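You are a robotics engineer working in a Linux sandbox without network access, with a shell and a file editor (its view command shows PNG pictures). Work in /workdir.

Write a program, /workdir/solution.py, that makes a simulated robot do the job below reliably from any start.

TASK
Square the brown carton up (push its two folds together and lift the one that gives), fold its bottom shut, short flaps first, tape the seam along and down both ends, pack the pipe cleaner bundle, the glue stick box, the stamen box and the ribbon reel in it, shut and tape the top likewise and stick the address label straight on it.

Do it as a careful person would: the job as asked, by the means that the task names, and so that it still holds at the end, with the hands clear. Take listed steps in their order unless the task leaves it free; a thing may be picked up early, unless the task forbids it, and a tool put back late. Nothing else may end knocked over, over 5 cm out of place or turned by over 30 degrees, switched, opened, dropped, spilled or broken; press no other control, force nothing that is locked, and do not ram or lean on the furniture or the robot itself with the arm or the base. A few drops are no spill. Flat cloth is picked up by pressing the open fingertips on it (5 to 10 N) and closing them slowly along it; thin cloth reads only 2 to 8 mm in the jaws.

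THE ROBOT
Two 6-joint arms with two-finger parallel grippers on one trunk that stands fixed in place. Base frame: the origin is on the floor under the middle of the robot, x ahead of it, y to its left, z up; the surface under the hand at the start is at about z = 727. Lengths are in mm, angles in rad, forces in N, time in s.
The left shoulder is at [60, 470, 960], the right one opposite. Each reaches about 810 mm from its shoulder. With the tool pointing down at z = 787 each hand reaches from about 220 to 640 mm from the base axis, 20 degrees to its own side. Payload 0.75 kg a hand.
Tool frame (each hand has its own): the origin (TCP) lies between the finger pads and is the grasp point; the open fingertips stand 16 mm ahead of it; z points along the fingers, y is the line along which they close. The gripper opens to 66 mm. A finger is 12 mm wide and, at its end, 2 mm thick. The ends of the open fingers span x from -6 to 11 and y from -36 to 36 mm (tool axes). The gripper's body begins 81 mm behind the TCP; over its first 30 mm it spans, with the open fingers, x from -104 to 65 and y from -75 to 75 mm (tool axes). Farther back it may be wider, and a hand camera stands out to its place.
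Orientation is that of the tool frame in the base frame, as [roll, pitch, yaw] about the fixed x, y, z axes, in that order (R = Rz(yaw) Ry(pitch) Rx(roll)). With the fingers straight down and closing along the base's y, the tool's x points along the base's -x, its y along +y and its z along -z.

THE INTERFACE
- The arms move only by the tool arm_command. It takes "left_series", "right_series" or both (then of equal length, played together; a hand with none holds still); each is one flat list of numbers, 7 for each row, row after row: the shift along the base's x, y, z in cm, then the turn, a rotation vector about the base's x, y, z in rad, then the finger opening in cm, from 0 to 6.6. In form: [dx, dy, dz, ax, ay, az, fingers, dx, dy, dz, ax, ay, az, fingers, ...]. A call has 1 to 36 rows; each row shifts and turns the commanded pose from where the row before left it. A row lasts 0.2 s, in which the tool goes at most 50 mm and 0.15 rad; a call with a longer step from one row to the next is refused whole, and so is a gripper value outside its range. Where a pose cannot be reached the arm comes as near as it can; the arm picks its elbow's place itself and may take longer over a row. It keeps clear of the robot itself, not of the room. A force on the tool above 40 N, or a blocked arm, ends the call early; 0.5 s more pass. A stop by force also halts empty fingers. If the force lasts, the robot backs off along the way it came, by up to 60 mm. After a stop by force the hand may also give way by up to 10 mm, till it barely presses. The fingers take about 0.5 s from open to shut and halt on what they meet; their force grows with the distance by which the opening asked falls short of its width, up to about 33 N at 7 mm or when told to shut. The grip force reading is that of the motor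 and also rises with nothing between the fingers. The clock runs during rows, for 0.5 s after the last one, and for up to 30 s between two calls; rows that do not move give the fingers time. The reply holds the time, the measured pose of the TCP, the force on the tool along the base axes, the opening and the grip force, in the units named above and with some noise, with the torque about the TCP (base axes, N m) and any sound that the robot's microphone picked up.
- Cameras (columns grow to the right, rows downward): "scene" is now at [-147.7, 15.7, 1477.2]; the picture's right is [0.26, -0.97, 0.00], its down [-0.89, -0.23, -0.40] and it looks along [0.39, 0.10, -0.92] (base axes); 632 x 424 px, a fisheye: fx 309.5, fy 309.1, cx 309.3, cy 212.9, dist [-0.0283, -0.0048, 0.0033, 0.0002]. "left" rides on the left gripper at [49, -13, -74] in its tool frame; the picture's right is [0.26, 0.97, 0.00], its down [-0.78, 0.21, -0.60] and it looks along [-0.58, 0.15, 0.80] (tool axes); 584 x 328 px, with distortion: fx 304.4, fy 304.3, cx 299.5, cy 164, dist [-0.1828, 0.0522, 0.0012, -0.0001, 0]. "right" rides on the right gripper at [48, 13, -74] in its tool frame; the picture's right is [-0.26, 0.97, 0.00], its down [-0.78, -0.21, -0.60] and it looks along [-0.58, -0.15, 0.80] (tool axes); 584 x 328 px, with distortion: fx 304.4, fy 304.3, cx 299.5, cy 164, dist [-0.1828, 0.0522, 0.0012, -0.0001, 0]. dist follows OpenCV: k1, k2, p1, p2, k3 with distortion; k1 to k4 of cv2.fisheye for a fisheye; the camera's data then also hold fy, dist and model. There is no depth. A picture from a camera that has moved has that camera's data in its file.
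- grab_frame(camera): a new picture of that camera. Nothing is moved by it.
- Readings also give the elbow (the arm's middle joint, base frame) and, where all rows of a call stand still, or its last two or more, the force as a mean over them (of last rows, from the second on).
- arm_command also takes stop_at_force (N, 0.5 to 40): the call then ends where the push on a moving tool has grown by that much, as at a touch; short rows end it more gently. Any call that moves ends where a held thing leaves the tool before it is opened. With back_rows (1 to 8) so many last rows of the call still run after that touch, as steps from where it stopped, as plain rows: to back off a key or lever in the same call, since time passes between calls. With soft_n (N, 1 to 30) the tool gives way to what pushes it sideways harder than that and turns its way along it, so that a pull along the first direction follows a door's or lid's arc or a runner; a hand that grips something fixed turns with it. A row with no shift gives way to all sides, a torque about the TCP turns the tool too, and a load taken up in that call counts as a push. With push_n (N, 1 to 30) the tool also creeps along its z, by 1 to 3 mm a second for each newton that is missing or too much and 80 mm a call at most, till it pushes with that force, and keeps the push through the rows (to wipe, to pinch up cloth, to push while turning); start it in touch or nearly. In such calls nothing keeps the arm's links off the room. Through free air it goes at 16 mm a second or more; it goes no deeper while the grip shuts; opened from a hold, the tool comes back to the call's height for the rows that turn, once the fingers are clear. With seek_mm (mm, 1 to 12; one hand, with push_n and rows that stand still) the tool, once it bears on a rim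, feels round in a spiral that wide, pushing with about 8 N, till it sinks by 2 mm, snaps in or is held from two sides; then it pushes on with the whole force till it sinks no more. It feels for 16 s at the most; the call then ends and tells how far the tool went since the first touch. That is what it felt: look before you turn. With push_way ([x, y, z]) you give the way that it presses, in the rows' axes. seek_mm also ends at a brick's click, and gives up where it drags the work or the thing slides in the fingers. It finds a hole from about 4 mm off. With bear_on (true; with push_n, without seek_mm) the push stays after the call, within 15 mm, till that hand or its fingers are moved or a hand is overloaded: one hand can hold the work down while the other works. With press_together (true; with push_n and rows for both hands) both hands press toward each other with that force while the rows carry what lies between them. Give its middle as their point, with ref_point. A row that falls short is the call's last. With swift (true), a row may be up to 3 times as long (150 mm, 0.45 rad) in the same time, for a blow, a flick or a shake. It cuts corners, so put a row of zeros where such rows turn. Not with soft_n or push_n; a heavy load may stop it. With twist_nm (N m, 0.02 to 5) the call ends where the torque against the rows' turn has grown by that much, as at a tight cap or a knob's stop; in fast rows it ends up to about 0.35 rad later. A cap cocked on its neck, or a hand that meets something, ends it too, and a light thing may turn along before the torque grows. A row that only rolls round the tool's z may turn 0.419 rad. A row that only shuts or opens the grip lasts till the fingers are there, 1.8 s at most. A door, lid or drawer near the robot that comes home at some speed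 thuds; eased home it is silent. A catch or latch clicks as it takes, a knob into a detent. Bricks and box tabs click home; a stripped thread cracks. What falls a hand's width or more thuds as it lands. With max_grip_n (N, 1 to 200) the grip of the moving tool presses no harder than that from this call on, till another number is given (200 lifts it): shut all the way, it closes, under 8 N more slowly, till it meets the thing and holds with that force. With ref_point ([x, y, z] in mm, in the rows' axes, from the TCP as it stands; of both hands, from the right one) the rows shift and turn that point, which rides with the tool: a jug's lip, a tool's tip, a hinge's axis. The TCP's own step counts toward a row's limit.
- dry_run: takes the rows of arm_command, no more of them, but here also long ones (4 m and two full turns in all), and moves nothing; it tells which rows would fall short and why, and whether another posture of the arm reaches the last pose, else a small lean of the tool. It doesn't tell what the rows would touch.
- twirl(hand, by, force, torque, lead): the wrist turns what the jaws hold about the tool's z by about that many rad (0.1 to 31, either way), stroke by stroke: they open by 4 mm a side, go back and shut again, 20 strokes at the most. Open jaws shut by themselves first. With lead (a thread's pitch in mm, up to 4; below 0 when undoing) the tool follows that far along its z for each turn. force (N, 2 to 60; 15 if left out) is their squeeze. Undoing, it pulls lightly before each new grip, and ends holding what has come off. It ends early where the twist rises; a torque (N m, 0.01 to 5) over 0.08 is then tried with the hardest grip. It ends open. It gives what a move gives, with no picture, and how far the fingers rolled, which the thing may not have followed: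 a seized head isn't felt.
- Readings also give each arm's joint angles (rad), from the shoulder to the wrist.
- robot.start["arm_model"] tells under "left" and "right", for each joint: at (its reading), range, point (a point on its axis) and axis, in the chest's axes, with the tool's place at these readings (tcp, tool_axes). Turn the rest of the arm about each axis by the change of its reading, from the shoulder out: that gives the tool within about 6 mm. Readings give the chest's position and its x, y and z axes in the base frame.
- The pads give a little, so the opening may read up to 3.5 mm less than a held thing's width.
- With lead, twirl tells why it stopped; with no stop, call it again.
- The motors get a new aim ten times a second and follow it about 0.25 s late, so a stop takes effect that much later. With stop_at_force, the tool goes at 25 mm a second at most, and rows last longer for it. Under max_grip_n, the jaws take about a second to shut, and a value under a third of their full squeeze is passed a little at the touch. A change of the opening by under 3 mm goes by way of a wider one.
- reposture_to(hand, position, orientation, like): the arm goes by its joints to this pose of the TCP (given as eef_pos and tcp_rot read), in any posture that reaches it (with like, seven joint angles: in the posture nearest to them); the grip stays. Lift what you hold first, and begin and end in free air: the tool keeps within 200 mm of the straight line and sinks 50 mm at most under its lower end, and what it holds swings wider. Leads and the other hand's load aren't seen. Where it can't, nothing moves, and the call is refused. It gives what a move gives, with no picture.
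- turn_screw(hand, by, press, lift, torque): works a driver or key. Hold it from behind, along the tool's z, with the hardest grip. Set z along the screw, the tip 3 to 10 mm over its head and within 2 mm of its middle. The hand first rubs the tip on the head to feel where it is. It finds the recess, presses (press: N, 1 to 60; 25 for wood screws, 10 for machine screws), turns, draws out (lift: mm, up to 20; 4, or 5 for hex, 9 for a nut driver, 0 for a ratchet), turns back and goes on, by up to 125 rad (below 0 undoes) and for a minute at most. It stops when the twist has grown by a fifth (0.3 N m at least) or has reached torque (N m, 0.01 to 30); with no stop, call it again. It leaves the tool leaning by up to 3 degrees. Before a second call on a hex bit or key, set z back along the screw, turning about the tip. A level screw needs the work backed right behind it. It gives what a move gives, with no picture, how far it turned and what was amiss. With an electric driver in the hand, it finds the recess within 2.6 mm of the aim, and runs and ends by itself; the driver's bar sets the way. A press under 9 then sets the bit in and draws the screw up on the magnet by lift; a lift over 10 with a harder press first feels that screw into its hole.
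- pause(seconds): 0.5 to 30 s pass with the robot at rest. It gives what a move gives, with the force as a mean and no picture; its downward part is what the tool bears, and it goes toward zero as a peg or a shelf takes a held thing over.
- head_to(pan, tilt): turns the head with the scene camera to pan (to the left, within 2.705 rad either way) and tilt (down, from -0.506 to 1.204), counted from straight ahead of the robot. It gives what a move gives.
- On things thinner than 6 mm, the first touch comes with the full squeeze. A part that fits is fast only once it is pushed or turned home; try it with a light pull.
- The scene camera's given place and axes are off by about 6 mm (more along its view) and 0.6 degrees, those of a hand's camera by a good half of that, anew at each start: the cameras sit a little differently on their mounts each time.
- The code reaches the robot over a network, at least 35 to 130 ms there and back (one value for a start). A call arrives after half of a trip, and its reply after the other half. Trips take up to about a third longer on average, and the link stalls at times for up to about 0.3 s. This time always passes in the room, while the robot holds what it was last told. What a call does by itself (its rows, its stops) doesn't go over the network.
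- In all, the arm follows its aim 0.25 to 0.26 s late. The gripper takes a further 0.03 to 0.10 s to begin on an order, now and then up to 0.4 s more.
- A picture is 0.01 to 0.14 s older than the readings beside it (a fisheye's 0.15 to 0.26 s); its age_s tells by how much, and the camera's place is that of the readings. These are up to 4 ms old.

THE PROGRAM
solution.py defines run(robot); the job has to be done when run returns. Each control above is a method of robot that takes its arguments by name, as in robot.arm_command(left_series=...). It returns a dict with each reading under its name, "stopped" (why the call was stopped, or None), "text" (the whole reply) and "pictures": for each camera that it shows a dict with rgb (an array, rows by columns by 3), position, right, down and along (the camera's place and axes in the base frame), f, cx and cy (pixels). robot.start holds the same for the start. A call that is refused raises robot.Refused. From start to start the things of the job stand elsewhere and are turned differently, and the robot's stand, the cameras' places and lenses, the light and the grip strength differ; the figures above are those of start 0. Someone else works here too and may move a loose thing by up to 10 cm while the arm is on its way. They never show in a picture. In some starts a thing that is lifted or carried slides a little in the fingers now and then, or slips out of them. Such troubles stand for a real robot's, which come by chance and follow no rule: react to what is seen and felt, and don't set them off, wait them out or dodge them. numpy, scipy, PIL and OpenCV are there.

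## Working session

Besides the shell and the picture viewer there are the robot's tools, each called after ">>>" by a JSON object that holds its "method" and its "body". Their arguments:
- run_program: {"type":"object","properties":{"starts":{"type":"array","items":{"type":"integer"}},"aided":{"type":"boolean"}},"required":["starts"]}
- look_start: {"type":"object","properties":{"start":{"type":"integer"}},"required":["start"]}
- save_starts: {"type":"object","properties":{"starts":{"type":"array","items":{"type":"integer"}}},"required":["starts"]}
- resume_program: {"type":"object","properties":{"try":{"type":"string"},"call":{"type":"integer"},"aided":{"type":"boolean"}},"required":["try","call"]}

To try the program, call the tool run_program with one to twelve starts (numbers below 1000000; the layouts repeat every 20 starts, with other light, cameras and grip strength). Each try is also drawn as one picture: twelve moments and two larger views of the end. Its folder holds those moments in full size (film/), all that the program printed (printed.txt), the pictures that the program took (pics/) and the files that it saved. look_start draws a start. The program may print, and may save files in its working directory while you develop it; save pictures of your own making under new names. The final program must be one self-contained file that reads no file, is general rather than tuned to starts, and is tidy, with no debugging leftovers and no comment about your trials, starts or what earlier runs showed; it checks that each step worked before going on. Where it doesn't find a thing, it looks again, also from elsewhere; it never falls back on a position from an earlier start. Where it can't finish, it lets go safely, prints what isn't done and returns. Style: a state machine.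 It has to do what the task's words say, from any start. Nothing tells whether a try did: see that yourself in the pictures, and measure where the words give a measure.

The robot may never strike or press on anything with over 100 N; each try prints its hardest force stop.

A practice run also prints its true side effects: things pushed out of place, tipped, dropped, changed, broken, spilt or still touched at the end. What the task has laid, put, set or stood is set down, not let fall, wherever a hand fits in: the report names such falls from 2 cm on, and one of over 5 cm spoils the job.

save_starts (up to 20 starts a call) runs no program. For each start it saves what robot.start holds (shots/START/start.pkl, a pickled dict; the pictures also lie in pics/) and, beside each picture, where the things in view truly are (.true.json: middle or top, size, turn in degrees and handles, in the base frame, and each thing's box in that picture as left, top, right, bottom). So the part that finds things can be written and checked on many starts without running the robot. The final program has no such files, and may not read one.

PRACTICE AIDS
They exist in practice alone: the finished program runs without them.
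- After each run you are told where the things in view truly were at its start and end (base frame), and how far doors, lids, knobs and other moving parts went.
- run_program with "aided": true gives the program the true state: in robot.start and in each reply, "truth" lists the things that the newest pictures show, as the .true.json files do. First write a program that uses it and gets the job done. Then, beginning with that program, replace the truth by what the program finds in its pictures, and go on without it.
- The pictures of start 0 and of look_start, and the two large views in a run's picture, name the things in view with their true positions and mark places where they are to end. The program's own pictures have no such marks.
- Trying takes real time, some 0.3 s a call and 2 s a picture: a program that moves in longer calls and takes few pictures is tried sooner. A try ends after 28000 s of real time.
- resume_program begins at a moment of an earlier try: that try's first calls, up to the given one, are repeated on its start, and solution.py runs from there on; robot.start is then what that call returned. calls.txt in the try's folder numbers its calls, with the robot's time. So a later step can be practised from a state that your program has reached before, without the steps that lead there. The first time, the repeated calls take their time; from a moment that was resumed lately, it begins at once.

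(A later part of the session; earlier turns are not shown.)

```bash
cd /workdir/dev; cat src/35_carton.py src/40_bench.py src/45_items.py
```

```text
# -------------------------------------------------------- the carton, set up

HALF_WIDTH, HALF_LENGTH, CARD, FLAP = 76.7, 107.0, 3.5, 75.5
# Each wall's outward direction, its distance from the middle, half its width and half its height.
WALLS = {"near": (-X, HALF_WIDTH, HALF_LENGTH, 51), "far": (X, HALF_WIDTH, HALF_LENGTH, 51),
         "left": (Y, HALF_LENGTH, HALF_WIDTH, 47), "right": (-Y, HALF_LENGTH, HALF_WIDTH, 47)}
LONG_FLAP = {"left": "near", "right": "far"}           # the one that each hand works


class Carton:
    """The squared carton, on its open flaps (stilts) or on its shut bottom. Its frame
    has y along the seam and its origin level with the upper long flaps' hinges.
    flaps holds the upper flaps' angles from upright, inward."""

    def __init__(self, place, stilts, flaps=()):
        self.place, self.stilts = vec(*place), stilts
        self.flaps = dict.fromkeys(WALLS, 0.0) | dict(flaps)
        self.score = 0.0

    @property
    def R(self):
        return rz(self.place[2])

    @property
    def top(self):
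        return at_height(self.place, MAT + 102 + (FLAP if self.stilts else CARD / 2))

    @property
    def middle(self):
        return self.top - 51 * Z

    def at(self, x, y, z):
        return self.top + self.R @ vec(x, y, z)

    def on_flap(self, name, angle, radius, off=0, y=0):
        """The point at a radius from a flap's hinge and off mm outside it, at an angle."""
        out, distance, _, height = WALLS[name]
        return self.at(*out * (distance - radius * sin(angle) + off * cos(angle)) + Y * y
                       + Z * (height - 51 + radius * cos(angle) + off * sin(angle)))

    def blocks(self, margin=0):
        spread = FLAP * sin(max(0, -min(self.flaps.values())))
        return [Block(self.place, vec(HALF_WIDTH + wider, HALF_LENGTH) + CARD + margin,
                      self.top[2] + CARD + FLAP * max(cos(self.flaps[name]) for name in names))
                for wider, names in ((0, HANDS), (spread, LONG_FLAP.values()))]

    def panels(self):
        """The upper flaps and then the sides below them, each as a corner and two edges."""
        upper, rest = [], []
        for name, (out, distance, width, height) in WALLS.items():
            across, angle = np.cross(Z, out), self.flaps[name]
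            hinge = out * (distance + 1) + Z * (height - 51)
            upper.append((hinge - across * (width - 2), across * 2 * (width - 2),
                          FLAP * (Z * cos(angle) - out * sin(angle))))
            rest.append((hinge - across * width, across * 2 * width, Z * (MAT - self.top[2] - hinge[2])))
        return np.array(upper + rest)

    def lines(self, eye):
        """Points on the panels' edges that an eye sees, in the carton's frame, with each
        edge's direction and the direction into its panel."""
        panels, found = self.panels(), []
        for (corner, a, b), angle in itertools.zip_longest(panels, self.flaps.values(), fillvalue=0):
            sides = [(corner + b, a, -b), (corner, b, a), (corner + a, b, -a)]
            if abs(angle) > 25:
                sides.append((corner, a, b))
            for start, way, inward in sides:
                shares = np.arange(4, norm(way), 8)[:, None] / norm(way)
                found.append(np.broadcast_arrays(start + shares * way, unit(way), unit(inward)))
        points, ways, inward = np.hstack(found)
        rays = (eye - self.top) @ self.R - points
        rays /= np.linalg.norm(rays, axis=1, keepdims=True)
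        seen = np.ones(len(points), bool)
        for corner, a, b in panels:
            normal = np.cross(a, b)
            ahead = (corner - points) @ normal / (rays @ normal + 1e-9)
            hit = points + ahead[:, None] * rays - corner
            seen &= ~((ahead > 4) & (abs(hit @ a / (a @ a) - 0.5) < 0.5)
                      & (abs(hit @ b / (b @ b) - 0.5) < 0.5))
        return points[seen], ways[seen], inward[seen]

    def match(self, camera, places, stride=1):
        """For each place, how well each point of the carton's edges agrees with the picture."""
        points, ways, inward = (some[::stride] for some in self.lines(camera.p))
        turns = Rotation.from_euler("z", places[:, 2:], degrees=True).as_matrix().transpose(0, 2, 1)
        tops = np.column_stack([places[:, :2], np.full(len(places), self.top[2])])[:, None]
        pixels, onward, inside = (camera.project(tops + some @ turns)
                                  for some in (points, points + ways, points + 8 * inward))
        along = onward - pixels
        along /= np.linalg.norm(along, axis=-1, keepdims=True)
        slopes = sample(camera.slopes, pixels)
        contrast = np.linalg.norm(slopes[..., :2] * along[..., 1:] - slopes[..., 2:] * along[..., :1],
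                                  axis=-1)
        foreign = sample(camera.colour("slate pale blue"), inside)
        return (contrast / (contrast + 5) - 0.3 - 0.5 * foreign) * sample(camera.clear, pixels)

    def fit(self, camera, spread=20, turn=8, swing=20):
        """Settle the place and the flaps' angles on a picture."""
        for spread, turn, swing, step in ((spread, turn, swing, 4), (4, 2, min(swing, 8), 1),
                                          (1, 0.5, 0, 0.5)):
            shifts = np.arange(-spread, spread + 0.1, step)
            places = self.place + lattice(shifts, shifts, np.arange(-turn, turn + 0.1, step / 2))
            scores = np.concatenate([self.match(camera, some, 1 + spread // 30).sum(1)
                                     for some in np.array_split(places, len(places) // 1500 + 1)])
            self.place = places[scores.argmax()]
            for name, angle in self.flaps.items():
                tried = {}
                for self.flaps[name] in angle + np.arange(-swing, swing + 0.1, 2):
                    tried[self.flaps[name]] = self.match(camera, self.place[None]).sum()
                self.flaps[name] = max(tried, key=lambda a: tried[a] - abs(a - angle) / 50)
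        agreement = self.match(camera, self.place[None])
        self.score = agreement.sum() / max(np.count_nonzero(agreement), 80)
        return self


CREASE = vec(0, -30, 0)                      # the flat carton's crease on the mat, from its middle
FOLD_RADIUS = {"left": 210, "right": 150}    # from that crease to each fold


class Tube(Carton):
    """The carton on its side, opened by an angle. Its place is that of the flat carton."""

    def __init__(self, place, angle):
        super().__init__(place, False)
        self.flaps, self.angle = {}, angle
        self.across = Y * FOLD_RADIUS["left"]
        self.upward = vec(0, -cos(angle), sin(angle)) * FOLD_RADIUS["right"]

    @property
    def top(self):
        return at_height(self.place, MAT + CARD)

    @property
    def middle(self):
        return self.at(*CREASE + (self.across + self.upward) / 2)

    def blocks(self):
        return [Block(at_height(self.middle, self.place[2]),
                      (51 + FLAP, HALF_LENGTH + CARD + abs(self.upward[1]) / 2),
                      MAT + 3 * CARD + self.upward[2])]

    def panels(self):
        ways = (self.across, self.upward, -self.across, -self.upward)
        return np.array([(CREASE + end - way + CARD * np.cross(unit(way), X), way, X * side * (depth + FLAP))
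                         for end, way, depth in zip(np.cumsum(ways, axis=0), ways, (51, 47) * 2)
                         for side in (1, -1)])


# ---------------------------------------------------------------- the bench

ITEMS = ("pipe cleaner bundle", "glue stick box", "stamen box", "ribbon reel")
HEAD_POSES = ((-0.2, 0.9), (-0.5, 0.85), (0.15, 0.95))
PARKED = {hand: Pose(vec(225, 530 * SIDE[hand], 1050), aim(0, 90), OPEN) for hand in HANDS}
OVERVIEWS = ({"left": (330, 60), "right": (470, -570)}, {"left": (460, 260), "right": (350, -220)})
# The leaflet, which leans back, and the hamper tray, counted from the mat's middle.
BESIDE_THE_MAT = (Block(280 * X, (50, 260), 830), Block(350 * X, (50, 260), 990),
                  Block(vec(-37, 620, 0), (128, 152), 757))
# Where things are looked for (middle, spread, yaws), and the score that counts as found.
Search = namedtuple("Search", "middle spread yaws needed")
SEARCHES = {"mat": Search((400, -230), (130, 220), (-3, 3), 0.05),
            "flat carton": Search((420, -260), (160, 210), (-56, 56), 0.35),
            "tape gun": Search((450, -500), (280, 280), None, 0.48),
            "label": Search((520, 110), (160, 260), (-45, 45), 0.5),
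            **dict.fromkeys(ITEMS, Search((420, -100), (240, 520), None, 0.5))}


class Bench:
    """Where things are on the table, and moves that keep clear of them."""

    def __init__(self, rig):
        self.rig = rig
        self.things = {}
        self.carton = None

    def floor_at(self, point):
        mat = self.things.get("mat")
        return MAT if mat and gap(at_height(point, TABLE)[None], mat.blocks()) < 0 else TABLE

    def blocks(self, *ignored):
        mat = self.things.get("mat")
        found = [Block(ZERO, PLATFORM[-1, :2] + 5, PLATFORM[-1, 2] + 3)]
        found += [Block(at_height(arm.shoulder, yaw), (112, 48), 900)
                  for arm in self.rig.arms.values() for yaw in range(0, 180, 45)]
        if mat:
            found += [block._replace(place=block.place + mat.place) for block in BESIDE_THE_MAT]
        if self.carton and "carton" not in ignored:
            found += self.carton.blocks()
        return found + [block for name, thing in self.things.items()
                        if name not in (*ignored, "mat") for block in thing.blocks()]

    def fly(self, targets, *ignored, bend=1):
        """Bring hands to their poses, high enough over everything on the way."""
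        targets = {hand: self.rig.arms[hand].leaned(target) for hand, target in targets.items()}
        blocks, ups, overs = self.blocks(*ignored), {}, {}
        for hand, target in targets.items():
            arm = self.rig.arms[hand]
            for level in np.arange(TABLE + 35, 1020, 25):
                ups[hand], overs[hand] = (arm.raised(pose, level) for pose in (arm.goal, target))
                if all(gap(arm.points(pose), blocks) > 10
                       for pose in arm.swing(ups[hand], overs[hand], 20, bend)):
                    break
        if any(norm(ups[hand].p - self.rig.arms[hand].goal.p) > 1 for hand in targets):
            self.rig.move(ups, step=25)
        self.rig.travel(overs, bend)
        if any(norm(overs[hand].p - targets[hand].p) > 1 for hand in targets):
            self.rig.move(targets, step=25, trim=True)

    def park(self, *hands):
        away = {hand: PARKED[hand] for hand in hands or HANDS
                if norm(self.rig.arms[hand].goal.p - PARKED[hand].p) > 30
                and not self.rig.arms[hand].loaded}
        if away:
            self.fly(away)

    def turn_head(self, pan, tilt):
        self.rig.take(self.rig.robot.head_to(pan=pan, tilt=tilt))

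    def view_from(self, hand, point, distance, heading=None, pitch=55):
        """A pose from which a hand's camera looks down on a point."""
        arm = self.rig.arms[hand]
        for pitch, roll in ((pitch, 155), (45, 155), (70, 90), (80, 0)):
            pose = reach(point, aim(heading or heading_of(point - arm.shoulder), pitch, roll), OPEN,
                         arm.mount.p + distance * arm.mount.R[:, 2])
            if arm.can_reach(pose):
                return pose
        raise OutOfReach(f"the {hand} camera cannot look at {point.round()}")

    def viewpoints(self):
        """Pictures of the table, from one place after another."""
        self.park()
        yield [self.rig.picture("scene")]
        free = [hand for hand, arm in self.rig.arms.items() if not arm.loaded]
        for points in OVERVIEWS:
            self.fly({hand: self.view_from(hand, vec(*points[hand], TABLE), 400) for hand in free})
            yield [self.rig.picture(hand) for hand in free]
        self.park()
        for pose in HEAD_POSES[1:]:
            self.turn_head(*pose)
            camera = self.rig.picture("scene")
            self.turn_head(*HEAD_POSES[0])
            yield [camera]

    def spot(self, name, cameras, search=None):
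        """Find a thing in pictures and note its place. False if it isn't there."""
        search = search or SEARCHES[name]
        rivals = [block for other, thing in self.things.items() if name in ITEMS
                  and other not in (name, "mat", "flat carton") for block in thing.blocks()]
        thing = find(name, cameras, *search[:3], rivals)
        if name in ITEMS and self.floor_at(thing.p) != thing.floor:
            thing.floor = MAT
            refine(thing, cameras)
        if thing.score > search.needed:
            self.things[name] = thing
        return thing.score > search.needed

    def look_for(self, *names):
        """Find things anew. Gives the first picture taken for it."""
        cameras = []
        for more in self.viewpoints():
            cameras += more
            names = [name for name in names if not self.spot(name, cameras)]
            if not names:
                return cameras[0]
        raise Trouble("cannot find the " + " or the ".join(names))

    def see_flat(self, camera):
        """Settle the flat carton's place by its edges, as its colour is much like the table's."""
        flat = self.things["flat carton"]
        guesses = (flat.place, find(flat.name, [camera], *SEARCHES[flat.name][:3]).place)
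        tube = max((Tube(place, 2).fit(camera, 32, 12, 0) for place in guesses), key=lambda tube: tube.score)
        if tube.score < 0.2:
            raise Trouble("cannot find the flat carton")
        flat.place = tube.place
        return flat.place

    def see_tube(self):
        """Settle the place of the carton on its side, and how far it is opened."""
        camera, place = self.rig.picture("scene"), self.carton.place

        def best(place, angles, spread, turn):
            return max((Tube(place, angle).fit(camera, spread, turn, 0) for angle in angles),
                       key=lambda tube: tube.score)

        for angles, spread, turn in ((range(66, 100, 8), 36, 8), (range(5, 105, 5), 36, 14),
                                     (range(66, 100, 8), 112, 20)):
            tube = best(place, angles, spread, turn)
            tube = best(tube.place, range(tube.angle - 10, tube.angle + 11, 2), 16, 2)
            if tube.score > 0.36:
                break
        if tube.score < 0.27:
            raise Trouble("the carton does not look as it should")
        self.carton = tube

    def see_taped(self):
        """Whether the carton's upper flaps lie shut, with tape along the seam and down both ends."""
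        scene = self.rig.picture("scene")
        shut = Carton(self.carton.place, self.carton.stilts, dict.fromkeys(WALLS, 90)).fit(scene, 28, 10, 0)

        def covered(camera, points):
            red = [sample(camera.tint, camera.project(shut.top + (points + X * x) @ shut.R.T))[:, 0]
                   for x in (-7, 7, -47, 47)]
            return np.mean(np.minimum(*red[:2]) - np.maximum(*red[2:]) > 0.03)

        seam = covered(scene, lattice((0,), range(-95, 96, 10), (CARD / 2,)))
        if seam < 0.4:
            return False
        self.carton = shut
        tail = lattice((0,), (HALF_LENGTH + CARD / 2,), range(-38, -7, 5))
        self.fly({"right": self.view_from("right", shut.at(0, -HALF_LENGTH, -25), 240, shut.place[2] + 50, 15)})
        return min(seam, covered(scene, tail), covered(self.rig.picture("right"), tail * (1, -1, 1))) > 0.85

    def see_carton(self, swing=0):
        """Settle the carton's place, and its flaps within swing, on a new picture."""
        camera = self.rig.picture("scene")
        for spread, turn in ((32, 10), (112, 30)):
            carton = copy.deepcopy(self.carton).fit(camera, spread, turn, swing)
            if carton.score > 0.27:
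                self.carton = carton
                return camera
        raise Trouble("the carton does not look as it should")


# ------------------------------------------------------------ loose things

GRIP_DEPTH = 13
# Sideways leans, the jaws' play and the share off the middle, from the plain grip to the cramped one.
GRIP_STYLES = (((0,), 24, 0), ((0,), 12, 0), ((-13, 13), 24, 0), ((-13, 13), 12, 0), ((0, -13, 13), 12, 0.4))
Grasp = namedtuple("Grasp", "hand pose")
# Each item's place in the carton, and how the hand stands there to fit between the flaps.
Slot = namedtuple("Slot", "x y headings pitch lean")
SLOTS = dict(zip(ITEMS, (Slot(0, -56, (0, 180), 86, -18), Slot(0, 55, (0, 180), 86, 18),
                         Slot(-33, 0, (180,), 78, 0), Slot(33, 0, (0,), 78, 0))))


def grip_pose(item, turn, pitch, lean, play, back):
    """Open jaws across the top of an item, back of its middle by a share of its overlength."""
    length, width, height = item.size
    frame = rz(item.yaw + turn)
    tip = vec(back * (width - length), 0, max(height - GRIP_DEPTH + 6 * cos(pitch), 5 + abs(lean) / 3))
    return reach(item.p + frame @ tip, frame @ rx(lean) @ aim(0, pitch), min(OPEN, width + play))


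def hover(pose):
    return shifted(pose, pose.R @ (20, 0, -75))


class Handler:
    """Picks items up and sets them down."""

    def __init__(self, bench):
        self.bench, self.rig = bench, bench.rig
        self.taken_at = None

    def room(self, hand, pose, blocks, stretch=LONGEST):
        """The room round a hand on its way in to a pose; none if that is out of reach."""
        arm = self.rig.arms[hand]
        if not arm.can_reach(pose, hover(pose), stretch=stretch):
            return 0
        return gap(np.vstack([arm.points(pose), hand_points(hover(pose))]), blocks)

    def grasps(self, item, extra=(), hands=HANDS, pitches=(90, 70, 52, 39, 33), margin=0):
        """The ways to grip an item that leave room round the hand, the best first."""
        blocks = self.bench.blocks(item.name, *["carton"] * bool(extra)) + list(extra)
        for leans, play, back in GRIP_STYLES:
            found = []
            for pitch, hand, lean, turn in itertools.product(pitches, hands, leans,
                                                             range(0, 360, item.shape.period or 15)):
                pose = grip_pose(item, turn, pitch, lean, play, back)
                room = self.room(hand, pose, blocks, LONGEST - 2 * margin)
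                if room > 3 + margin:
                    merit = min(room, 12) + pitch / 10 - abs(self.rig.arms[hand].inverse(pose)[5])
                    found.append((merit, Grasp(hand, pose)))
            yield from (grasp for _, grasp in sorted(found, key=lambda entry: -entry[0]))

    def pick(self, name, grasp):
        """Look at an item from close by and grip it. Gives the item and the hand's pose."""
        hand, planned = grasp.hand, self.bench.things[name]
        self.bench.park(*(other for other in HANDS if other != hand))
        self.bench.fly({hand: hover(grasp.pose)})
        close_by = Search(planned.p[:2], 14, (planned.yaw - 8, planned.yaw + 8), 0.4)
        if not self.bench.spot(name, [self.rig.picture(hand)], close_by):
            raise Trouble(f"the {name} is no longer where it was")
        item = self.bench.things[name]
        if not item.shape.period:
            item.place[2] = planned.yaw
        pose = carried(grasp.pose, planned, item)
        self.rig.move({hand: shifted(pose, -30 * pose.R[:, 2])}, trim=True)
        self.rig.move({hand: pose}, step=10)
        self.rig.move({hand: pose._replace(grip=0)}, hold=6, max_grip_n=18)
        if self.rig.width(hand) < 12:
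            raise Trouble(f"the fingers missed the {name}")
        del self.bench.things[name]
        self.rig.arms[hand].carry((item.footprint() - pose.p) @ pose.R, 0.5)
        self.taken_at = pose._replace(grip=0)
        covered = PLATFORM[-1, 0] + 16 - item.footprint()[:, 0].min()
        if covered > 0:                            # draw it out from under the platform
            self.rig.move({hand: [shifted(pose, (x, 0, 14), 0) for x in (0, covered)]}, step=8)
        return item, self.taken_at

    def put(self, hand, pose):
        """Lower what a hand holds till it is borne, and let go of it."""
        self.rig.lower(hand, shifted(pose, -1.5 * Z))
        self.rig.release(hand, 9)

    def put_back(self, hand):
        self.bench.fly({hand: shifted(self.taken_at, Z * 35)})
        self.put(hand, self.taken_at)

    def free_places(self, item, camera, zones):
        """Places for an item on bare table or mat and outside the zones, the nearest first."""
        blocks = self.bench.blocks(item.name) + list(zones)
        bare = camera.colour("brown orange slate")
        mat = self.bench.things["mat"].blocks()
        places = lattice(range(250, 580, 15), range(-560, 330, 15), (0, 90, 45, -45))
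        for place in sorted(places, key=lambda place: norm(place[:2] - item.p[:2]) + abs(place[2]) / 3):
            there = Thing(item.name, place, self.bench.floor_at(place))
            if gap(there.footprint(), blocks) > 22:
                around = np.vstack([there.footprint(margin) for margin in (-10, 10, 28)])
                unknown = around[gaps(around, blocks + item.blocks() + mat) > 28]
                if not len(unknown) or sample(bare, camera.project(unknown)).mean() > 0.97:
                    yield there

    def shift(self, name, camera, zones, suits):
        """Move an item to the nearest free place that suits. False if there is no way to."""
        item = self.bench.things[name]
        grasps = list(self.grasps(item))
        for there in filter(suits, self.free_places(item, camera, zones) if grasps else ()):
            for grasp, turn in itertools.product(grasps, range(0, 360, item.shape.period or 45)):
                goal = Thing(name, there.place + Z * turn, there.floor)
                if (abs(wrap(goal.yaw - item.yaw)) <= 90
                        and self.room(grasp.hand, carried(grasp.pose, item, goal), self.bench.blocks(name)) > 8):
                    item, pose = self.pick(name, grasp)
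                    end = carried(pose, item, goal)
                    self.bench.fly({grasp.hand: shifted(end, Z * 35)})
                    self.put(grasp.hand, end)
                    self.bench.things[name] = goal
                    self.rig.back_off(grasp.hand, 50)
                    return True
        return False

    def packing_grasps(self, item, margin=0):
        return self.grasps(item, (), ("right",), (SLOTS[item.name].pitch,), margin)

    def stowed(self, item, pose):
        """The pose in which a hand that grips an item like this sets it down in its slot."""
        slot, carton = SLOTS[item.name], self.bench.carton
        turn, lean = heading_of(pose.R[:, 1]) - 90 - item.yaw, math.degrees(math.asin(pose.R[2, 1]))
        tilt, heading = min(((slot.lean - lean * cos(heading), heading) for heading in slot.headings),
                            key=lambda way: round(abs(way[0])))
        floor = MAT + CARD * (2 if slot.y else 1) + item.size[1] / 2 * abs(sin(tilt))
        return carried(pose, item, Pose(at_height(carton.at(slot.x, slot.y, 0), floor),
                                        carton.R @ rx(tilt) @ rz(heading - turn)))

    def pack(self, name, grasp):
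        end = self.stowed(*self.pick(name, grasp))
        above = shifted(end, Z * 190)
        self.bench.fly({"right": above})
        self.rig.move({"right": shifted(end, Z * 125)}, step=20, trim=True)
        self.put("right", end)
        self.rig.move({"right": above._replace(grip=None)}, step=22)

    def see_packed(self, names):
        """Those of the items that show in their slots."""
        carton = self.bench.carton
        self.bench.fly({"right": self.bench.view_from("right", at_height(carton.top, MAT), 330)})
        camera, seen = self.rig.picture("right"), []
        for name in names:
            slot, part = SLOTS[name], SHAPES[name].parts[0]
            around = lattice(range(-24, 25, 4), range(-24, 25, 4), (part.high - 98,)) + (slot.x, slot.y, 0)
            if sample(camera.colour(part.colours), camera.project(carton.top + around @ carton.R.T)).mean() > 0.15:
                seen.append(name)
        return seen
```

```bash
cd /workdir/dev; cat src/50_fold.py
```

```text
# ---------------------------------------------------- squaring and folding

DRAG_POINT, DRAG_PIVOT = 135, 330
ASKEW = 10                       # from this yaw on, the carton cannot be rolled in the clamp


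def chisel(place, hand, angle=0.0, out=0.0, up=0.0):
    """The pose that sets a shut hand's edge on its fold, raised by an angle about the crease."""
    radius = FOLD_RADIUS[hand]
    local = CREASE + (0, SIDE[hand] * (radius * cos(angle) + out), radius * sin(angle) + up)
    axes = (aim(np.clip(-80, place[2] - 100, place[2] - 75), 56 - angle / 3.8, -90) if hand == "left"
            else aim(place[2] + 90, 64, 90))
    return reach(at_height(place, MAT + CARD) + rz(place[2]) @ local, axes, 0,
                 (0, 2 * np.sign(axes[2, 1]), 16))


def dragged(place, side, shift):
    """Where the flat carton ends when a point near one of its folds is dragged."""
    along = rz(place[2])[:, 1] * side
    point = at_height(place, 0) + along * DRAG_POINT
    for _ in range(6):
        along = unit(along * DRAG_PIVOT + shift / 6)
    return at_height(point + shift - along * DRAG_POINT, heading_of(along * side) - 90)


def squaring_room(start, end):
    """The room for dragging the flat carton, and for the left hand at its fold."""
    room = [Block(end + rz(end[2]) @ (-4, 200, 0), (20, 24), 900)]
    if norm(end - start):
        room += [Block(on_way, (126, 180), 900) for on_way in ((start + end) / 2, end)]
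    return room


def both(pose_of, *steps):
    """For each hand, the poses that a function gives for the steps."""
    return {hand: [pose_of(hand, *np.atleast_1d(step)) for step in steps] for hand in HANDS}


def inward(yaw, force):
    return {hand: -SIDE[hand] * force * rz(yaw)[:, 1] for hand in HANDS}


RELAXED = inward(0, 0)


class Folder:
    """Two-handed moves on the carton."""

    def __init__(self, bench):
        self.bench, self.rig = bench, bench.rig

    def hindrance(self, place, margin=0):
        """By how many mm in all the flat carton at a place is short of reach or room."""
        outline = at_height(place, MAT) + np.insert(FLAT_CARTON, 2, 0, axis=1) @ rz(place[2]).T
        blocks = self.bench.blocks("flat carton", *ITEMS)
        beyond = max(self.rig.arms["left"].stretch(chisel(place, "left", angle)) - most
                     for angle, most in ((0, 572), (48, 588)))
        return sum(max(0, lack) for lack in (
            margin + beyond, margin + 192 - outline[:, 0].min(),
            5 * (margin - gap(Thing("flat carton", place).footprint(count=100), blocks)),
            *(3 - gap(hand_points(chisel(place, hand, 1, 12 + margin)), blocks) for hand in HANDS)))

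    def drag_pose(self, place, side, shift):
        """The right hand's pose on the flat carton for a drag; None if there is no reach or room."""
        point = at_height(place, MAT + 3 * CARD) + rz(place[2])[:, 1] * side * DRAG_POINT
        arm, blocks = self.rig.arms["right"], self.bench.blocks("flat carton", *ITEMS)
        for heading, pitch in ((40, 85), (0, 85), (90, 85), (130, 85), (70, 68)):
            pose = reach(point, aim(heading, pitch), 0)
            if all(arm.can_reach(end) and gap(arm.points(end), blocks) > 8
                   for end in (pose, shifted(pose, 1.1 * shift))):
                return pose
        return None

    def plan_drag(self, place):
        """The side and the shift of a short drag that helps most and meets few items."""
        items = [self.bench.things[name].footprint() for name in ITEMS]

        def cost(drag):
            end = dragged(place, *drag)
            met = sum(gap(item, squaring_room(place, end)) < 8 for item in items)
            return 20 * self.hindrance(end, 8) + norm(drag[1]) + 3 * abs(end[2] - 5) + 120 * met

        shifts = lattice(range(-140, 141, 20), range(-60, 141, 20), (0,))
        for drag in sorted(itertools.product((1, -1), shifts[np.linalg.norm(shifts, axis=1) > 15]), key=cost):
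            if self.drag_pose(place, *drag):
                return drag
        return None

    def drag(self, place, side, shift):
        pose = self.drag_pose(place, side, shift)
        self.bench.fly({"right": shifted(pose, Z * 30)})
        self.rig.lower("right", pose, 9)
        self.rig.move({"right": pose}, rows=2, push={"right": 3 * unit(shift) - 9 * Z})
        self.rig.move({"right": shifted(pose, shift * 1.1)}, step=8)
        self.rig.move({"right": shifted(pose, shift * 1.1)}, rows=2, push=RELAXED)
        self.bench.things["flat carton"].place = dragged(place, side, shift)
        self.rig.back_off("right", 50)

    def square(self, tube, nudge):
        """Push the folds together, lift the right one, and hold the creases bent well past
        square, as they spring back. nudge sets the fingers higher on the folds."""
        rig, yaw, opened = self.rig, tube.place[2], tube.angle
        ups = {"left": nudge + 1.5 + 1.5 * (opened > 12), "right": nudge + 0.6 - 5 * (opened > 12)}

        def folds(hand, left, right, up=0, out=0):
            angle = left if hand == "left" else right
            return chisel(tube.place, hand, angle, out, ups[hand] + up * (angle > 0))

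        def span():
            left, right = (arm.pose() for arm in rig.arms.values())
            return norm(left.p - right.p + 16 * (left.R - right.R)[:, 2])

        def give_up(angle, why):
            rig.move(both(folds, (0, angle), (0, opened), (0, opened, 0, 15)), step=10, push=RELAXED)
            raise Trouble(why)

        self.bench.fly({hand: shifted(folds(hand, 0, opened, 0, 12 + opened / 5), 30 * Z) for hand in HANDS},
                       "flat carton")
        wanted = {hand: folds(hand, 0, opened).p[2] for hand in HANDS}
        for _ in range(4):
            rig.move(both(folds, (0, opened, 0, 11 + opened / 8)), step=6)
            rig.move(both(folds, (0, opened, 0, 1)), step=4)
            errors = {hand: rig.arms[hand].pose().p[2] - wanted[hand] for hand in HANDS}
            if max(map(abs, errors.values())) < 1.2 + opened / 30:
                break
            for hand in HANDS:
                ups[hand] -= 0.8 * errors[hand]
        if opened < 24:
            rig.move(both(folds, (0, opened)), rows=5, push=inward(yaw, 9))
            flat = span()
            if flat < 340:
                give_up(opened, "a finger slipped past its fold")
            rig.move(both(folds, (0, opened + 6)), step=2)
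            rig.move(both(folds, (0, 30, 4)), step=6, push=inward(yaw, 7))
            if span() > flat - 3:
                give_up(15, "the carton stayed flat")
        if opened < 50:
            rig.move(both(folds, (0, 45, 6), (0, 58, 8)), step=8, push=inward(yaw, 3))
        rig.move(both(folds, (0, max(opened + 3, 70), 6)), rows=3, step=8, push=inward(yaw, 2.5))
        rig.move(both(folds, (15, 73, 4), (30, 79, 4), (40, 85, 3), (48, 90, 2)), step=10, hold=34)
        rig.move(both(folds, (44, 87, -6), (33, 80, -8), (20, 78, -8)), step=8, push=inward(yaw, 0.5))
        rig.move(both(folds, (11, 82, -8), (2.5, 88, -5)), step=8, push=RELAXED)
        rig.move({"left": [folds("left", 1, 0, 0, 20), folds("left", 12, 0, 0, 45)],
                  "right": folds("right", 0, 88, -5, 50)}, step=10)

    def stand_by(self):
        """Both hands high beside the carton, where they don't hide it."""
        middle = self.bench.carton.middle
        self.bench.fly({hand: Pose(vec(350, middle[1] + 250 * SIDE[hand], 1000),
                                   aim(-80 * SIDE[hand], 45), OPEN) for hand in HANDS})

    def carry(self, goal, lift, rolls=(0, 0), force=8, rolling_force=8, offset=0):
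        """Clamp the carton by its end walls, offset from their middles. The right hand's two
        fingertips keep it square and turn it, on the left hand's shut tip as a pivot.
        Lift it, take it to the goal, roll it and set it down."""
        rig, carton = self.rig, self.bench.carton
        first, last = carton.place[2], goal.place[2]
        high = max(carton.middle[2], goal.middle[2]) + lift

        def clamp(hand, share, roll, z, out=-1):
            yaw = first + share * (last - first)
            frame = rz(yaw) @ ry(roll)
            point = (at_height(carton.middle + share * (goal.middle - carton.middle), z)
                     + frame @ (-offset, SIDE[hand] * (HALF_LENGTH + 2 + out), 0))
            if hand == "left":
                spin = 110 * (np.mean(rolls) - roll) / max(1, np.ptp(rolls)) - np.ptp(rolls) / 7
                axes = aim(max(yaw, 0) - 93, 38 if max(first, last) < ASKEW else 66, spin)
                return reach(point, axes, 0, (-5, 0, 16))
            pitch = np.interp(roll, (0, 90, 180), (38, 0, -18))
            return reach(point, frame @ aim(90, pitch), OPEN - offset / 3, (1 - 6 * cos(roll), 0, 16))

        start, end = (0, rolls[0], carton.middle[2]), (1, rolls[1], goal.middle[2] - 1)
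        self.bench.fly({hand: shifted(clamp(hand, *start, 35), 10 * Z) for hand in HANDS})
        rig.move(both(clamp, (*start, 15), start), step=8)
        rig.move(both(clamp, start), rows=5, push=inward(first, force))
        rig.move(both(clamp, (0, rolls[0], high)), step=12)
        rig.move(both(clamp, *((share, rolls[0], high) for share in np.linspace(0, 1, 9)[1:])), step=15,
                 push=inward(last, force))
        if np.ptp(rolls):
            rig.move(both(clamp, (1, rolls[0], high)), rows=2, push=inward(last, rolling_force))
            rig.move(both(clamp, *((1, roll, high) for roll in np.linspace(*rolls, 13)[1:])), step=15)
        rig.move(both(clamp, (1, rolls[1], min(high, end[2] + 12))), step=15)
        rig.move(both(clamp, end), step=3)
        self.bench.carton = goal
        rig.move(both(clamp, end), rows=5, push=RELAXED)
        rig.move(both(clamp, (*end, 12), (1, rolls[1], end[2] + 15, 45)), step=12)

    def fold_short_flaps(self):
        """Bend both short flaps well into the carton, as they spring back."""
        carton = self.bench.carton

        def finger(hand, angle, radius=50, off=3):
            pitch = np.interp(angle, (0, 90, 135), (15, 50, 64))
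            return reach(carton.on_flap(hand, angle, radius, off),
                         carton.R @ aim(-90 * SIDE[hand], pitch, -90 * SIDE[hand]), 0)

        self.bench.fly({hand: finger(hand, 0, 50, 35) for hand in HANDS})
        for angles in ((0, 20, 40), (60, 75, 90, 105, 120, 135, 142)):
            push = {hand: force - 2 * Z * sin(angles[-1])
                    for hand, force in inward(carton.place[2], 2 * cos(angles[-1])).items()}
            self.rig.move(both(finger, *angles), step=8, hold=angles[-1] // 100 * 10, push=push)
        self.rig.move(both(finger, *range(120, 0, -20), (0, 80, 30)), step=15, push=RELAXED)
        carton.flaps.update(left=70, right=70)

    def on_long_flap(self, hand, angle, radius=55, off=4, y=0, pitch=42):
        """A shut hand's tip on its long flap: the near one for the left hand."""
        carton, side = self.bench.carton, SIDE[hand]
        return reach(carton.on_flap(LONG_FLAP[hand], angle, radius, off, y * side),
                     carton.R @ aim(10 - 90 * side, pitch, -90 * side), 0)

    def fold_long_flaps(self):
        """Hold the short flaps down and roll each long flap over them by its end."""
        rig, carton = self.rig, self.bench.carton
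        first = {hand: np.clip(carton.flaps[LONG_FLAP[hand]], -30, 0) for hand in HANDS}

        def jaws(hand, angle, grip, y=70):
            side = SIDE[hand]
            return reach(carton.on_flap(LONG_FLAP[hand], angle, 60, 0, y * side),
                         carton.R @ ry(side * angle) @ aim(-90 * side, 12, 180), grip)

        def span(y, z):
            axes = carton.R @ aim(90, 67, -76)
            return reach(carton.at(13, y, z), axes, OPEN, (0, 35 * np.sign(axes[2, 1]), 16))

        def roll(hand, *angles, **options):
            rig.move({hand: [jaws(hand, angle, 0) for angle in angles]}, step=9, **options)

        def take(hand):
            rig.move({hand: jaws(hand, first[hand], OPEN)}, step=20)
            rig.move({hand: jaws(hand, first[hand], 0)}, hold=4, max_grip_n=200)
            if not 1 < rig.width(hand) < 9:
                raise Trouble(f"the {LONG_FLAP[hand]} flap is not between the fingers")

        self.bench.fly({"left": jaws("left", first["left"], OPEN, 140), "right": span(0, 135)})
        take("left")
        rig.move({"right": span(50, 115)}, trim=True)
        rig.move({"right": [span(50, 32), span(44, -6)]}, step=12, push={"right": -2 * Z})
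        roll("left", 0, 20, 40, push={"left": -Z})
        rig.move({"right": [span(44, 45), span(30, 100), span(-60, 140)]}, step=25, push=RELAXED)
        roll("left", 60, 78)
        roll("left", 60, 38, push=RELAXED)
        self.bench.fly({"right": jaws("right", first["right"], OPEN, 145)})
        take("right")
        roll("right", 0, 20, 40, 60, 78, push={"right": -Z})
        roll("right", 60, 38, push=RELAXED)
        rig.move(both(jaws, (38, 20)), hold=2)
        rig.move(both(jaws, (38, 20, 140)))
        carton.flaps.update(near=38, far=38, left=85, right=85)

    def crease_long_flaps(self):
        """Press both long flaps flat."""
        self.bench.fly({hand: self.on_long_flap(hand, 10, 95, y=40) for hand in HANDS})
        self.rig.move(both(self.on_long_flap, (15, 60)), step=20)
        self.rig.move(both(self.on_long_flap, 30, 45, 60, 75, 90), step=8, hold=12,
                      push=dict.fromkeys(HANDS, -5 * Z))
        self.rig.move(both(self.on_long_flap, 75, 60, 45, 30, (15, 95)), step=12, push=RELAXED)
        self.bench.carton.flaps.update(near=44, far=44)

    def spread_long_flaps(self):
        """Bend both long flaps outward, to let a hand in between them."""
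        def inside(hand, angle, radius=55):
            return self.on_long_flap(hand, angle, radius, -4, 45 * SIDE[hand], 60)

        out = self.bench.carton.R[:, 0]
        self.bench.fly({hand: inside(hand, 12, 105) for hand in HANDS})
        self.rig.move(both(inside, (15, 60)), step=15)
        for angles in ((0, -20, -40), (-60, -80, -100)):
            self.rig.move(both(inside, *angles), step=8, push={
                hand: 4 * (Z * sin(angles[-1]) - SIDE[hand] * out * cos(angles[-1])) for hand in HANDS})
        self.rig.move(both(inside, -80, -60, -40, (-15, 105)), step=12, push=RELAXED)
        self.bench.carton.flaps.update(near=-48, far=-48)
```

```bash
cd /workdir/dev; cat src/60_tape.py
```

```text
# ------------------------------------------------------------------ taping

# The gun's frame here has its origin in the middle of the roller.
ROLLER_HEIGHT, ROLLER, HANDLE = 29, 12.5, 22
GUN_GRIP = Pose(vec(-186, 32.3, -7), aim(0, 48, 180))
GUN_WEIGHT, GUN_MIDDLE = 5, vec(-117, 42, 0)
GUN_OUTLINE = np.array([(*corner, z) for z in (-27, 27) for corner in
                        np.vstack([disc(54, -103, 60)[::3], disc(ROLLER)[::5], oblong(130, 22, -228, 32)])])
END_WALL = HALF_LENGTH + CARD / 2 + ROLLER       # the roller's y on an end wall
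TAIL = 53                                        # how far down the tape goes there
STEEP = 65                                       # tipped up so far, the gun's weight does not turn it in the jaws


def swivelled(grip, angle, slide=0):
    """A grip on the gun after that has turned between the pads and slid along its handle."""
    return reach(grip.p + 9 * grip.R[:, 2] + X * slide, ry(-angle) @ grip.R, part=9 * Z)


class Taper:
    """Works the tape gun with the right hand, while the left one holds the carton."""

    def __init__(self, bench):
        self.bench, self.rig = bench, bench.rig
        self.grip = GUN_GRIP
        self.home = None
        self.track = self.drift = 0      # where the roller is to run across the seam, and how far it strays
        self.twist, self.widest = 0, HANDLE      # the handle's twist in the jaws, and how far it has prised them open

    def hold(self, grip, weight=GUN_WEIGHT):
        self.grip = grip
        outline, middle, roller = ((points - grip.p) @ grip.R for points in (GUN_OUTLINE, GUN_MIDDLE, ZERO))
        self.rig.arms["right"].carry(outline, weight, middle, roller)

    def twist_to(self, angle):
        self.hold(self.grip._replace(R=self.grip.R @ rz(angle - self.twist)))
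        self.twist = angle

    def lying(self, gun, tilt=0, up=0, opening=0):
        """The hand's pose on the gun as it lies, or tilted up on its nose."""
        nose, axes = vec(ROLLER, 0, -ROLLER_HEIGHT), gun.R @ ry(tilt)
        return Pose(gun.p + gun.R @ X * ROLLER + Z * up + axes @ (self.grip.p - nose),
                    axes @ self.grip.R, opening)

    def rolling(self, y, z, lean, x=0):
        """The hand's pose with the roller at a point over the carton's top, and the
        handle leaning ahead from upright."""
        carton = self.bench.carton
        axes = carton.R @ rx(-lean) @ np.column_stack([-Z, -Y, -X])
        return Pose(carton.at(x, y, z + CARD / 2) + axes @ self.grip.p, axes @ self.grip.R, 0)

    def see_gun(self):
        """Settle the gun's place from close by."""
        bench, gun = self.bench, self.bench.things["tape gun"]
        bench.fly({"right": bench.view_from("right", gun.p + gun.R @ (-170, 45, ROLLER_HEIGHT), 290)})
        close_by = Search(gun.p[:2] + (gun.R @ (-103, 60, 0))[:2], 42, None, 0.55)
        if not bench.spot(gun.name, [self.rig.picture("right")], close_by):
            raise Trouble("the tape gun is no longer where it was")
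        return bench.things[gun.name]

    def take(self, gun, grip):
        rig, self.grip = self.rig, grip
        self.bench.fly({"right": self.lying(gun, 0, 70, 44)})
        rig.move({"right": self.lying(gun, 0, 40, 44)}, step=15, trim=True)
        rig.move({"right": self.lying(gun, 0, 0, 44)}, step=8)
        rig.move({"right": self.lying(gun)}, hold=4, max_grip_n=200)
        if not 18 < rig.width("right") < 32:
            raise Trouble("the fingers missed the tape gun's handle")

    def slide(self, gun):
        """Grip the handle in any way that is within reach, and slide the gun toward its
        place as far as the hand can follow."""
        arm, blocks = self.rig.arms["right"], self.bench.blocks(gun.name)
        first, last = (thing.p + thing.R @ GUN_MIDDLE for thing in (gun, self.home))
        way = [Pose(middle - rz(yaw) @ GUN_MIDDLE, rz(yaw)) for middle, yaw in zip(
            np.linspace(first, last, 25), gun.yaw + np.linspace(0, wrap(self.home.yaw - gun.yaw), 25))]

        def path(grip):
            self.grip = grip
            return list(itertools.takewhile(
                lambda pose: arm.can_reach(pose, shifted(pose, 40 * Z)) and gap(arm.points(pose), blocks) > 3,
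                (self.lying(place, 2) for place in way)))

        grips = [Pose(GUN_GRIP.p + (back, 0, abs(lean) / 4), rx(lean) @ aim(0, pitch, roll)) for lean, (back, pitch), roll
                 in itertools.product((0, -15, 15, -28, 28), ((0, 60), (-10, 85), (-50, 110)), (180, 0))]
        grip = max(grips, key=lambda grip: len(path(grip)))
        if len(path(grip)) < 3:
            raise Trouble("the tape gun is out of reach")
        self.take(gun, grip)
        self.rig.move({"right": path(grip)}, step=12, turn=0.06)
        self.rig.release("right", 22)
        self.rig.back_off("right", 70)

    def tipping_place(self, gun):
        """The lying gun, drawn back till the hand can tip it up on its nose."""
        for back in range(0, 200, 10):
            place = Pose(gun.p - back * gun.R[:, 0], gun.R)
            if self.rig.arms["right"].can_reach(self.lying(place, STEEP, 45)):
                return place
        raise Trouble("the tape gun is out of reach")

    def fetch(self):
        gun, arm = self.see_gun(), self.rig.arms["right"]
        for _ in range(3):
            self.grip = GUN_GRIP
            pose = self.lying(gun, opening=44)
            if arm.can_reach(pose) and gap(arm.points(pose), self.bench.blocks(gun.name)) > 0:
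                break
            self.slide(gun)
            self.bench.look_for(gun.name)
            gun = self.see_gun()
        self.take(gun, GUN_GRIP)
        place = self.tipping_place(gun)
        del self.bench.things[gun.name]
        self.hold(GUN_GRIP, 0.6 * GUN_WEIGHT)
        self.rig.move({"right": [self.lying(place, tilt) for tilt in np.linspace(2, STEEP, 6)]}, step=14)
        self.hold(GUN_GRIP)
        self.rig.move({"right": self.lying(place, STEEP, 45)}, step=12)

    def dangle(self, target):
        """Take the gun to a pose, letting it hang while it turns about the upright."""
        start = self.rig.arms["right"].goal
        turn = heading_of(target.R[:, 1]) - heading_of(start.R[:, 1])
        rest = rotvec(rz(-turn) @ target.R @ start.R.T)
        way = [Pose(start.p + k * (target.p - start.p) + sin(180 * k) * vec(-45, 0, 20),
                    rz(k * turn) @ rotmat(k * rest) @ start.R) for k in np.linspace(0, 1, 7)[1:]]
        self.rig.move({"right": way}, trim=True)

    def put_back(self):
        """Stand the gun on its nose, and tip it over on to its side."""
        rig, place = self.rig, self.tipping_place(self.home)
        self.dangle(self.lying(place, STEEP, 45))
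        try:
            rig.move({"right": [self.lying(place, tilt, tilt / 4) for tilt in np.linspace(STEEP, 12, 5)]}, step=14)
            self.hold(self.grip, 0.6 * GUN_WEIGHT)
            rig.move({"right": [self.lying(place, 3), self.lying(self.home, 2)]}, step=8)
            self.hold(self.grip, 1)
            rig.move({"right": self.lying(self.home)}, rows=3)
        finally:
            rig.release("right", 22)
            self.bench.things["tape gun"] = self.home
            rig.move({"right": shifted(rig.arms["right"].goal, 80 * Z)}, step=20)

    def astride(self, z):
        """The open left hand with a fingertip on each long flap."""
        carton = self.bench.carton
        return reach(carton.at(0, 60, z + CARD / 2), carton.R @ aim(-95, 48), OPEN)

    def aside(self, x, y, z):
        """The shut left hand on the far flap, out of the gun's way."""
        return reach(self.bench.carton.at(x, y, z + CARD / 2), aim(-100, 35, -90), 0)

    def shut_flaps(self):
        self.bench.fly({"left": self.astride(85)})
        self.rig.move({"left": self.astride(3)}, step=6, push={"left": -12 * Z})
        if self.rig.miss("left")[2] > 9:
            raise Trouble("the flaps do not lie flat")

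    def see_roller(self):
        """Show the roller to the left hand's camera, to learn how the gun sits in the jaws."""
        self.rig.move({"right": [self.rolling(y, 35, 0) for y in (-150, -25)]}, step=25, hold=1)
        camera, hand = self.rig.picture("left"), self.rig.arms["right"].pose()
        blue = np.log(camera.rgb[..., 2] + 8)      # the tape has less of it than all behind it
        edges = [(vec(a, -ROLLER, side * 25), Z * side) for a in (4, 0, -4, -8) for side in (1, -1)]
        edges += [(vec(ROLLER - 0.5, -3, z), X) for z in range(-18, 19, 6)]
        points, outward = np.array(edges).transpose(1, 0, 2)

        def agreement(grip):
            inner, outer = (sample(blue, camera.project(
                hand.p + (points + side * np.multiply.outer((0.7, 2, 4), outward) - grip.p) @ grip.R @ hand.R.T))
                for side in (-1, 1))
            return np.tanh(outer - inner).mean()

        grip = max((swivelled(self.grip, angle, slide) for angle, slide
                    in lattice(np.arange(-5, 22, 0.3), range(-16, 17))), key=agreement)
        self.rig.move({"right": self.rolling(-150, 35, 0)}, step=25)
        if agreement(grip) < 0.35:
            raise Trouble("the tape gun does not sit in the fingers as it should")
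        self.hold(grip)

    def roll(self, force, *steps, **options):
        """Lead the roller along the seam, pressing with a force along y and z. Gives what was heard."""
        rig, axes = self.rig, self.bench.carton.R
        rig.heard.clear()
        rig.move({"right": [self.rolling(*step, self.track - self.drift) for step in steps]},
                 push={"right": axes @ vec(0, *force)}, **options)
        self.drift += 0.7 * ((rig.miss("right") @ axes)[0] - self.drift)
        return list(rig.heard)

    def press(self, side, force, z, lean):
        """Lead the roller along an end wall. Its push twists the handle in the jaws, so the hand
        then rolls on by as much as it has given way. Jaws that are prised open also let the gun swivel."""
        rig, arm = self.rig, self.rig.arms["right"]
        heard = self.roll((-side * force, 0), (side * END_WALL, z, lean), step=6, rows=3)
        miss, swept = [rig.miss("right"), arm.goal.R @ np.cross(Z, arm.tip)] @ self.bench.carton.R[:, 1]
        if abs(miss) > 28:
            raise Trouble("the roller does not meet the carton's end")
        most = 6 + 5 * np.clip(rig.width("right") - HANDLE, 0, 6)
        self.twist_to(np.clip(self.twist + np.clip(math.degrees(1.4 * miss / swept), -7, 7), -most, most))
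        self.track += 4.5 * max(0, rig.width("right") - self.widest)
        self.widest = max(self.widest, rig.width("right"))
        return heard

    def lay_tail(self, side, start, end, lean):
        """Roll along an end wall, again a little to either side if no tape comes off the roll."""
        self.roll((0, 0), (side * (END_WALL + 7), start, lean), step=8, rows=3)
        for aside, force in ((0, 3.8), (10, 4.3), (-20, 4.3)):
            self.track += aside
            for share in (0.4, 0.7, 1, 1, 1):
                self.press(side, share * force, start, lean)
            if any(["rip" in self.press(side, force, z, lean) for z in np.linspace(start, end, 4)[1:]]):
                return True
            self.press(side, 1, end, lean)
        return False

    def tape(self):
        self.track, self.drift, self.widest = 0, 0, HANDLE + 1.3
        self.dangle(self.rolling(-185, 35, 0))
        try:
            self.shut_flaps()
            self.see_roller()
            self.lay_tape()
        finally:
            self.withdraw()

    def lay_tape(self):
        """Roll the tape up one end, along the seam and down the other end, and cut it."""
        rig, roll = self.rig, self.roll
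        roll((0, 0), (-END_WALL - 18, -TAIL, 15), step=20)
        if not self.lay_tail(-1, -TAIL, -3, 15):
            raise Trouble("the tape does not stick to the carton's end")
        self.twist_to(0)
        roll((0, 0), (-END_WALL, 0, 15), rows=5)
        roll((0, 0), (-END_WALL, 22, 12), (-82, 22, 10), step=6)
        roll((0, -7), (-87, ROLLER, 10), rows=7)
        if "snap" in roll((1, -7), (0, ROLLER, 10), step=7):
            raise Trouble("the tape has torn")
        rig.move({"left": self.astride(45)}, step=12, push={"left": ZERO})
        rig.move({"left": shifted(self.astride(55), self.bench.carton.R @ (70, 10, 0), 0)})
        rig.travel({"left": self.aside(55, 20, 40)})
        rig.lower("left", self.aside(55, 20, 2), 18)
        self.track += 3
        roll((1, -7), (50, ROLLER, 25), step=8)
        roll((0.5, -6), (94, ROLLER, 40), step=6)
        roll((0, 0), (102, ROLLER, 45), rows=4)
        roll((0, 0), (END_WALL + 6, ROLLER, 55), step=5)
        self.lay_tail(1, -10, -TAIL, 60)
        if "snap" not in self.press(1, 3.5, -TAIL, 35):
            roll((-3, 0), (END_WALL + 6, -TAIL, 20), step=6)
        self.twist_to(0)
        roll((0, 0), (END_WALL + 12, -TAIL, 35), rows=6)

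    def withdraw(self):
        """Take the gun off the carton, wherever it has got to, and then the left hand."""
        (left, right), carton = self.rig.arms.values(), self.bench.carton
        _, y, z = (right.goal.p + right.goal.R @ right.tip - carton.top) @ carton.R
        y = np.sign(y) * 165 if z < ROLLER else y
        self.twist_to(0)
        self.roll((0, 0), (y, z, 20 + 10 * np.sign(y)), (y, 60, 10), step=20, rows=4)
        self.rig.move({"left": shifted(left.goal, carton.R @ (10, 0, 58))}, step=12, push=RELAXED)
        self.roll((0, 0), (-190, 80, 0))


# --------------------------------------------------------------- labelling

LABEL_X = 38                                     # the label's place across the carton's top
LABEL_HEADING = -25                              # that of the fingers, from the label's length


class Labeller:
    """Takes the label off its feeder by the end that stands out, and sticks it on."""

    def __init__(self, bench):
        self.bench, self.rig = bench, bench.rig

    def peel(self):
        bench, rig = self.bench, self.rig
        label = bench.things["label"]
        close_by = Search(label.p[:2], 21, (label.yaw - 12, label.yaw + 12), 0.45)
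        bench.fly({"left": bench.view_from("left", label.p + 75 * Z, 230)})
        if not bench.spot("label", [rig.picture("left")], close_by):
            raise Trouble("the label is no longer where it was")
        label = bench.things["label"]

        def jaws(x, z, opening):
            return reach(label.p + label.R @ (x, 0, 75 + z), label.R @ aim(LABEL_HEADING, 20, -90), opening)

        bench.fly({"left": jaws(-85, 25, 30)}, bend=-1)
        rig.move({"left": jaws(-61, 2, 30)}, step=12, trim=True)
        rig.move({"left": jaws(-33, 0, 30)}, step=6)
        rig.move({"left": jaws(-33, 0, 0)}, hold=4, max_grip_n=200)
        rig.move({"left": [jaws(-46, 1, 0), jaws(-76, 3, 0), jaws(-116, 8, 0)]}, step=6)
        rig.move({"left": jaws(-120, 110, 0)}, step=20)
        if bench.spot("label", [rig.picture("scene")], close_by._replace(spread=7, needed=0.7)):
            raise Trouble("the label stayed on its feeder")

    def stick(self):
        rig, carton = self.rig, self.bench.carton

        def jaws(y, z, opening=0):
            return reach(carton.at(LABEL_X, y, z + CARD / 2), carton.R @ aim(LABEL_HEADING - 90, 16, -90), opening)

        def finger(y, z, x=0):
            return reach(carton.at(LABEL_X + x, y, z + CARD / 2), carton.R @ aim(60, 50), 0)

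        self.bench.fly({"right": finger(-60, 70)})
        self.bench.fly({"left": jaws(42, 80)}, bend=-1)
        rig.move({"left": jaws(42, 45)}, step=12, trim=True)
        rig.move({"left": jaws(42, 7), "right": finger(-15, 30)}, step=5)
        rig.lower("right", finger(-15, 4), 6)
        rig.move({"left": jaws(42, 11, 10)}, hold=3)
        rig.move({"left": jaws(80, 11, 10)}, step=5)
        rig.move({"left": jaws(150, 70, 10), "right": finger(-15, 25)}, step=20, push=RELAXED)
        for x, y in ((0, 10), (-15, 35), (15, 35), (15, -20), (-15, -20)):
            rig.move({"right": finger(y, 22, x)}, step=15)
            rig.lower("right", finger(y, 4, x), 6)
            rig.move({"right": finger(y, 22, x)}, step=6, push=RELAXED)

    def see_label(self):
        """By how many degrees the label on the carton is askew."""
        camera = self.bench.see_carton()
        carton = self.bench.carton
        guesses = (Thing("label", at_height(carton.at(LABEL_X + x, 9 + y, 0), carton.place[2] + 90),
                         carton.top[2] + CARD / 2 - 75) for x, y in lattice(*[range(-18, 19, 6)] * 2))
        label = refine(max(guesses, key=lambda guess: guess.match(camera, guess.place, 6)), [camera])
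        if label.score < 0.35:
            raise Trouble("the label is not on the carton")
        return abs(wrap(label.yaw - carton.place[2], 90))
```

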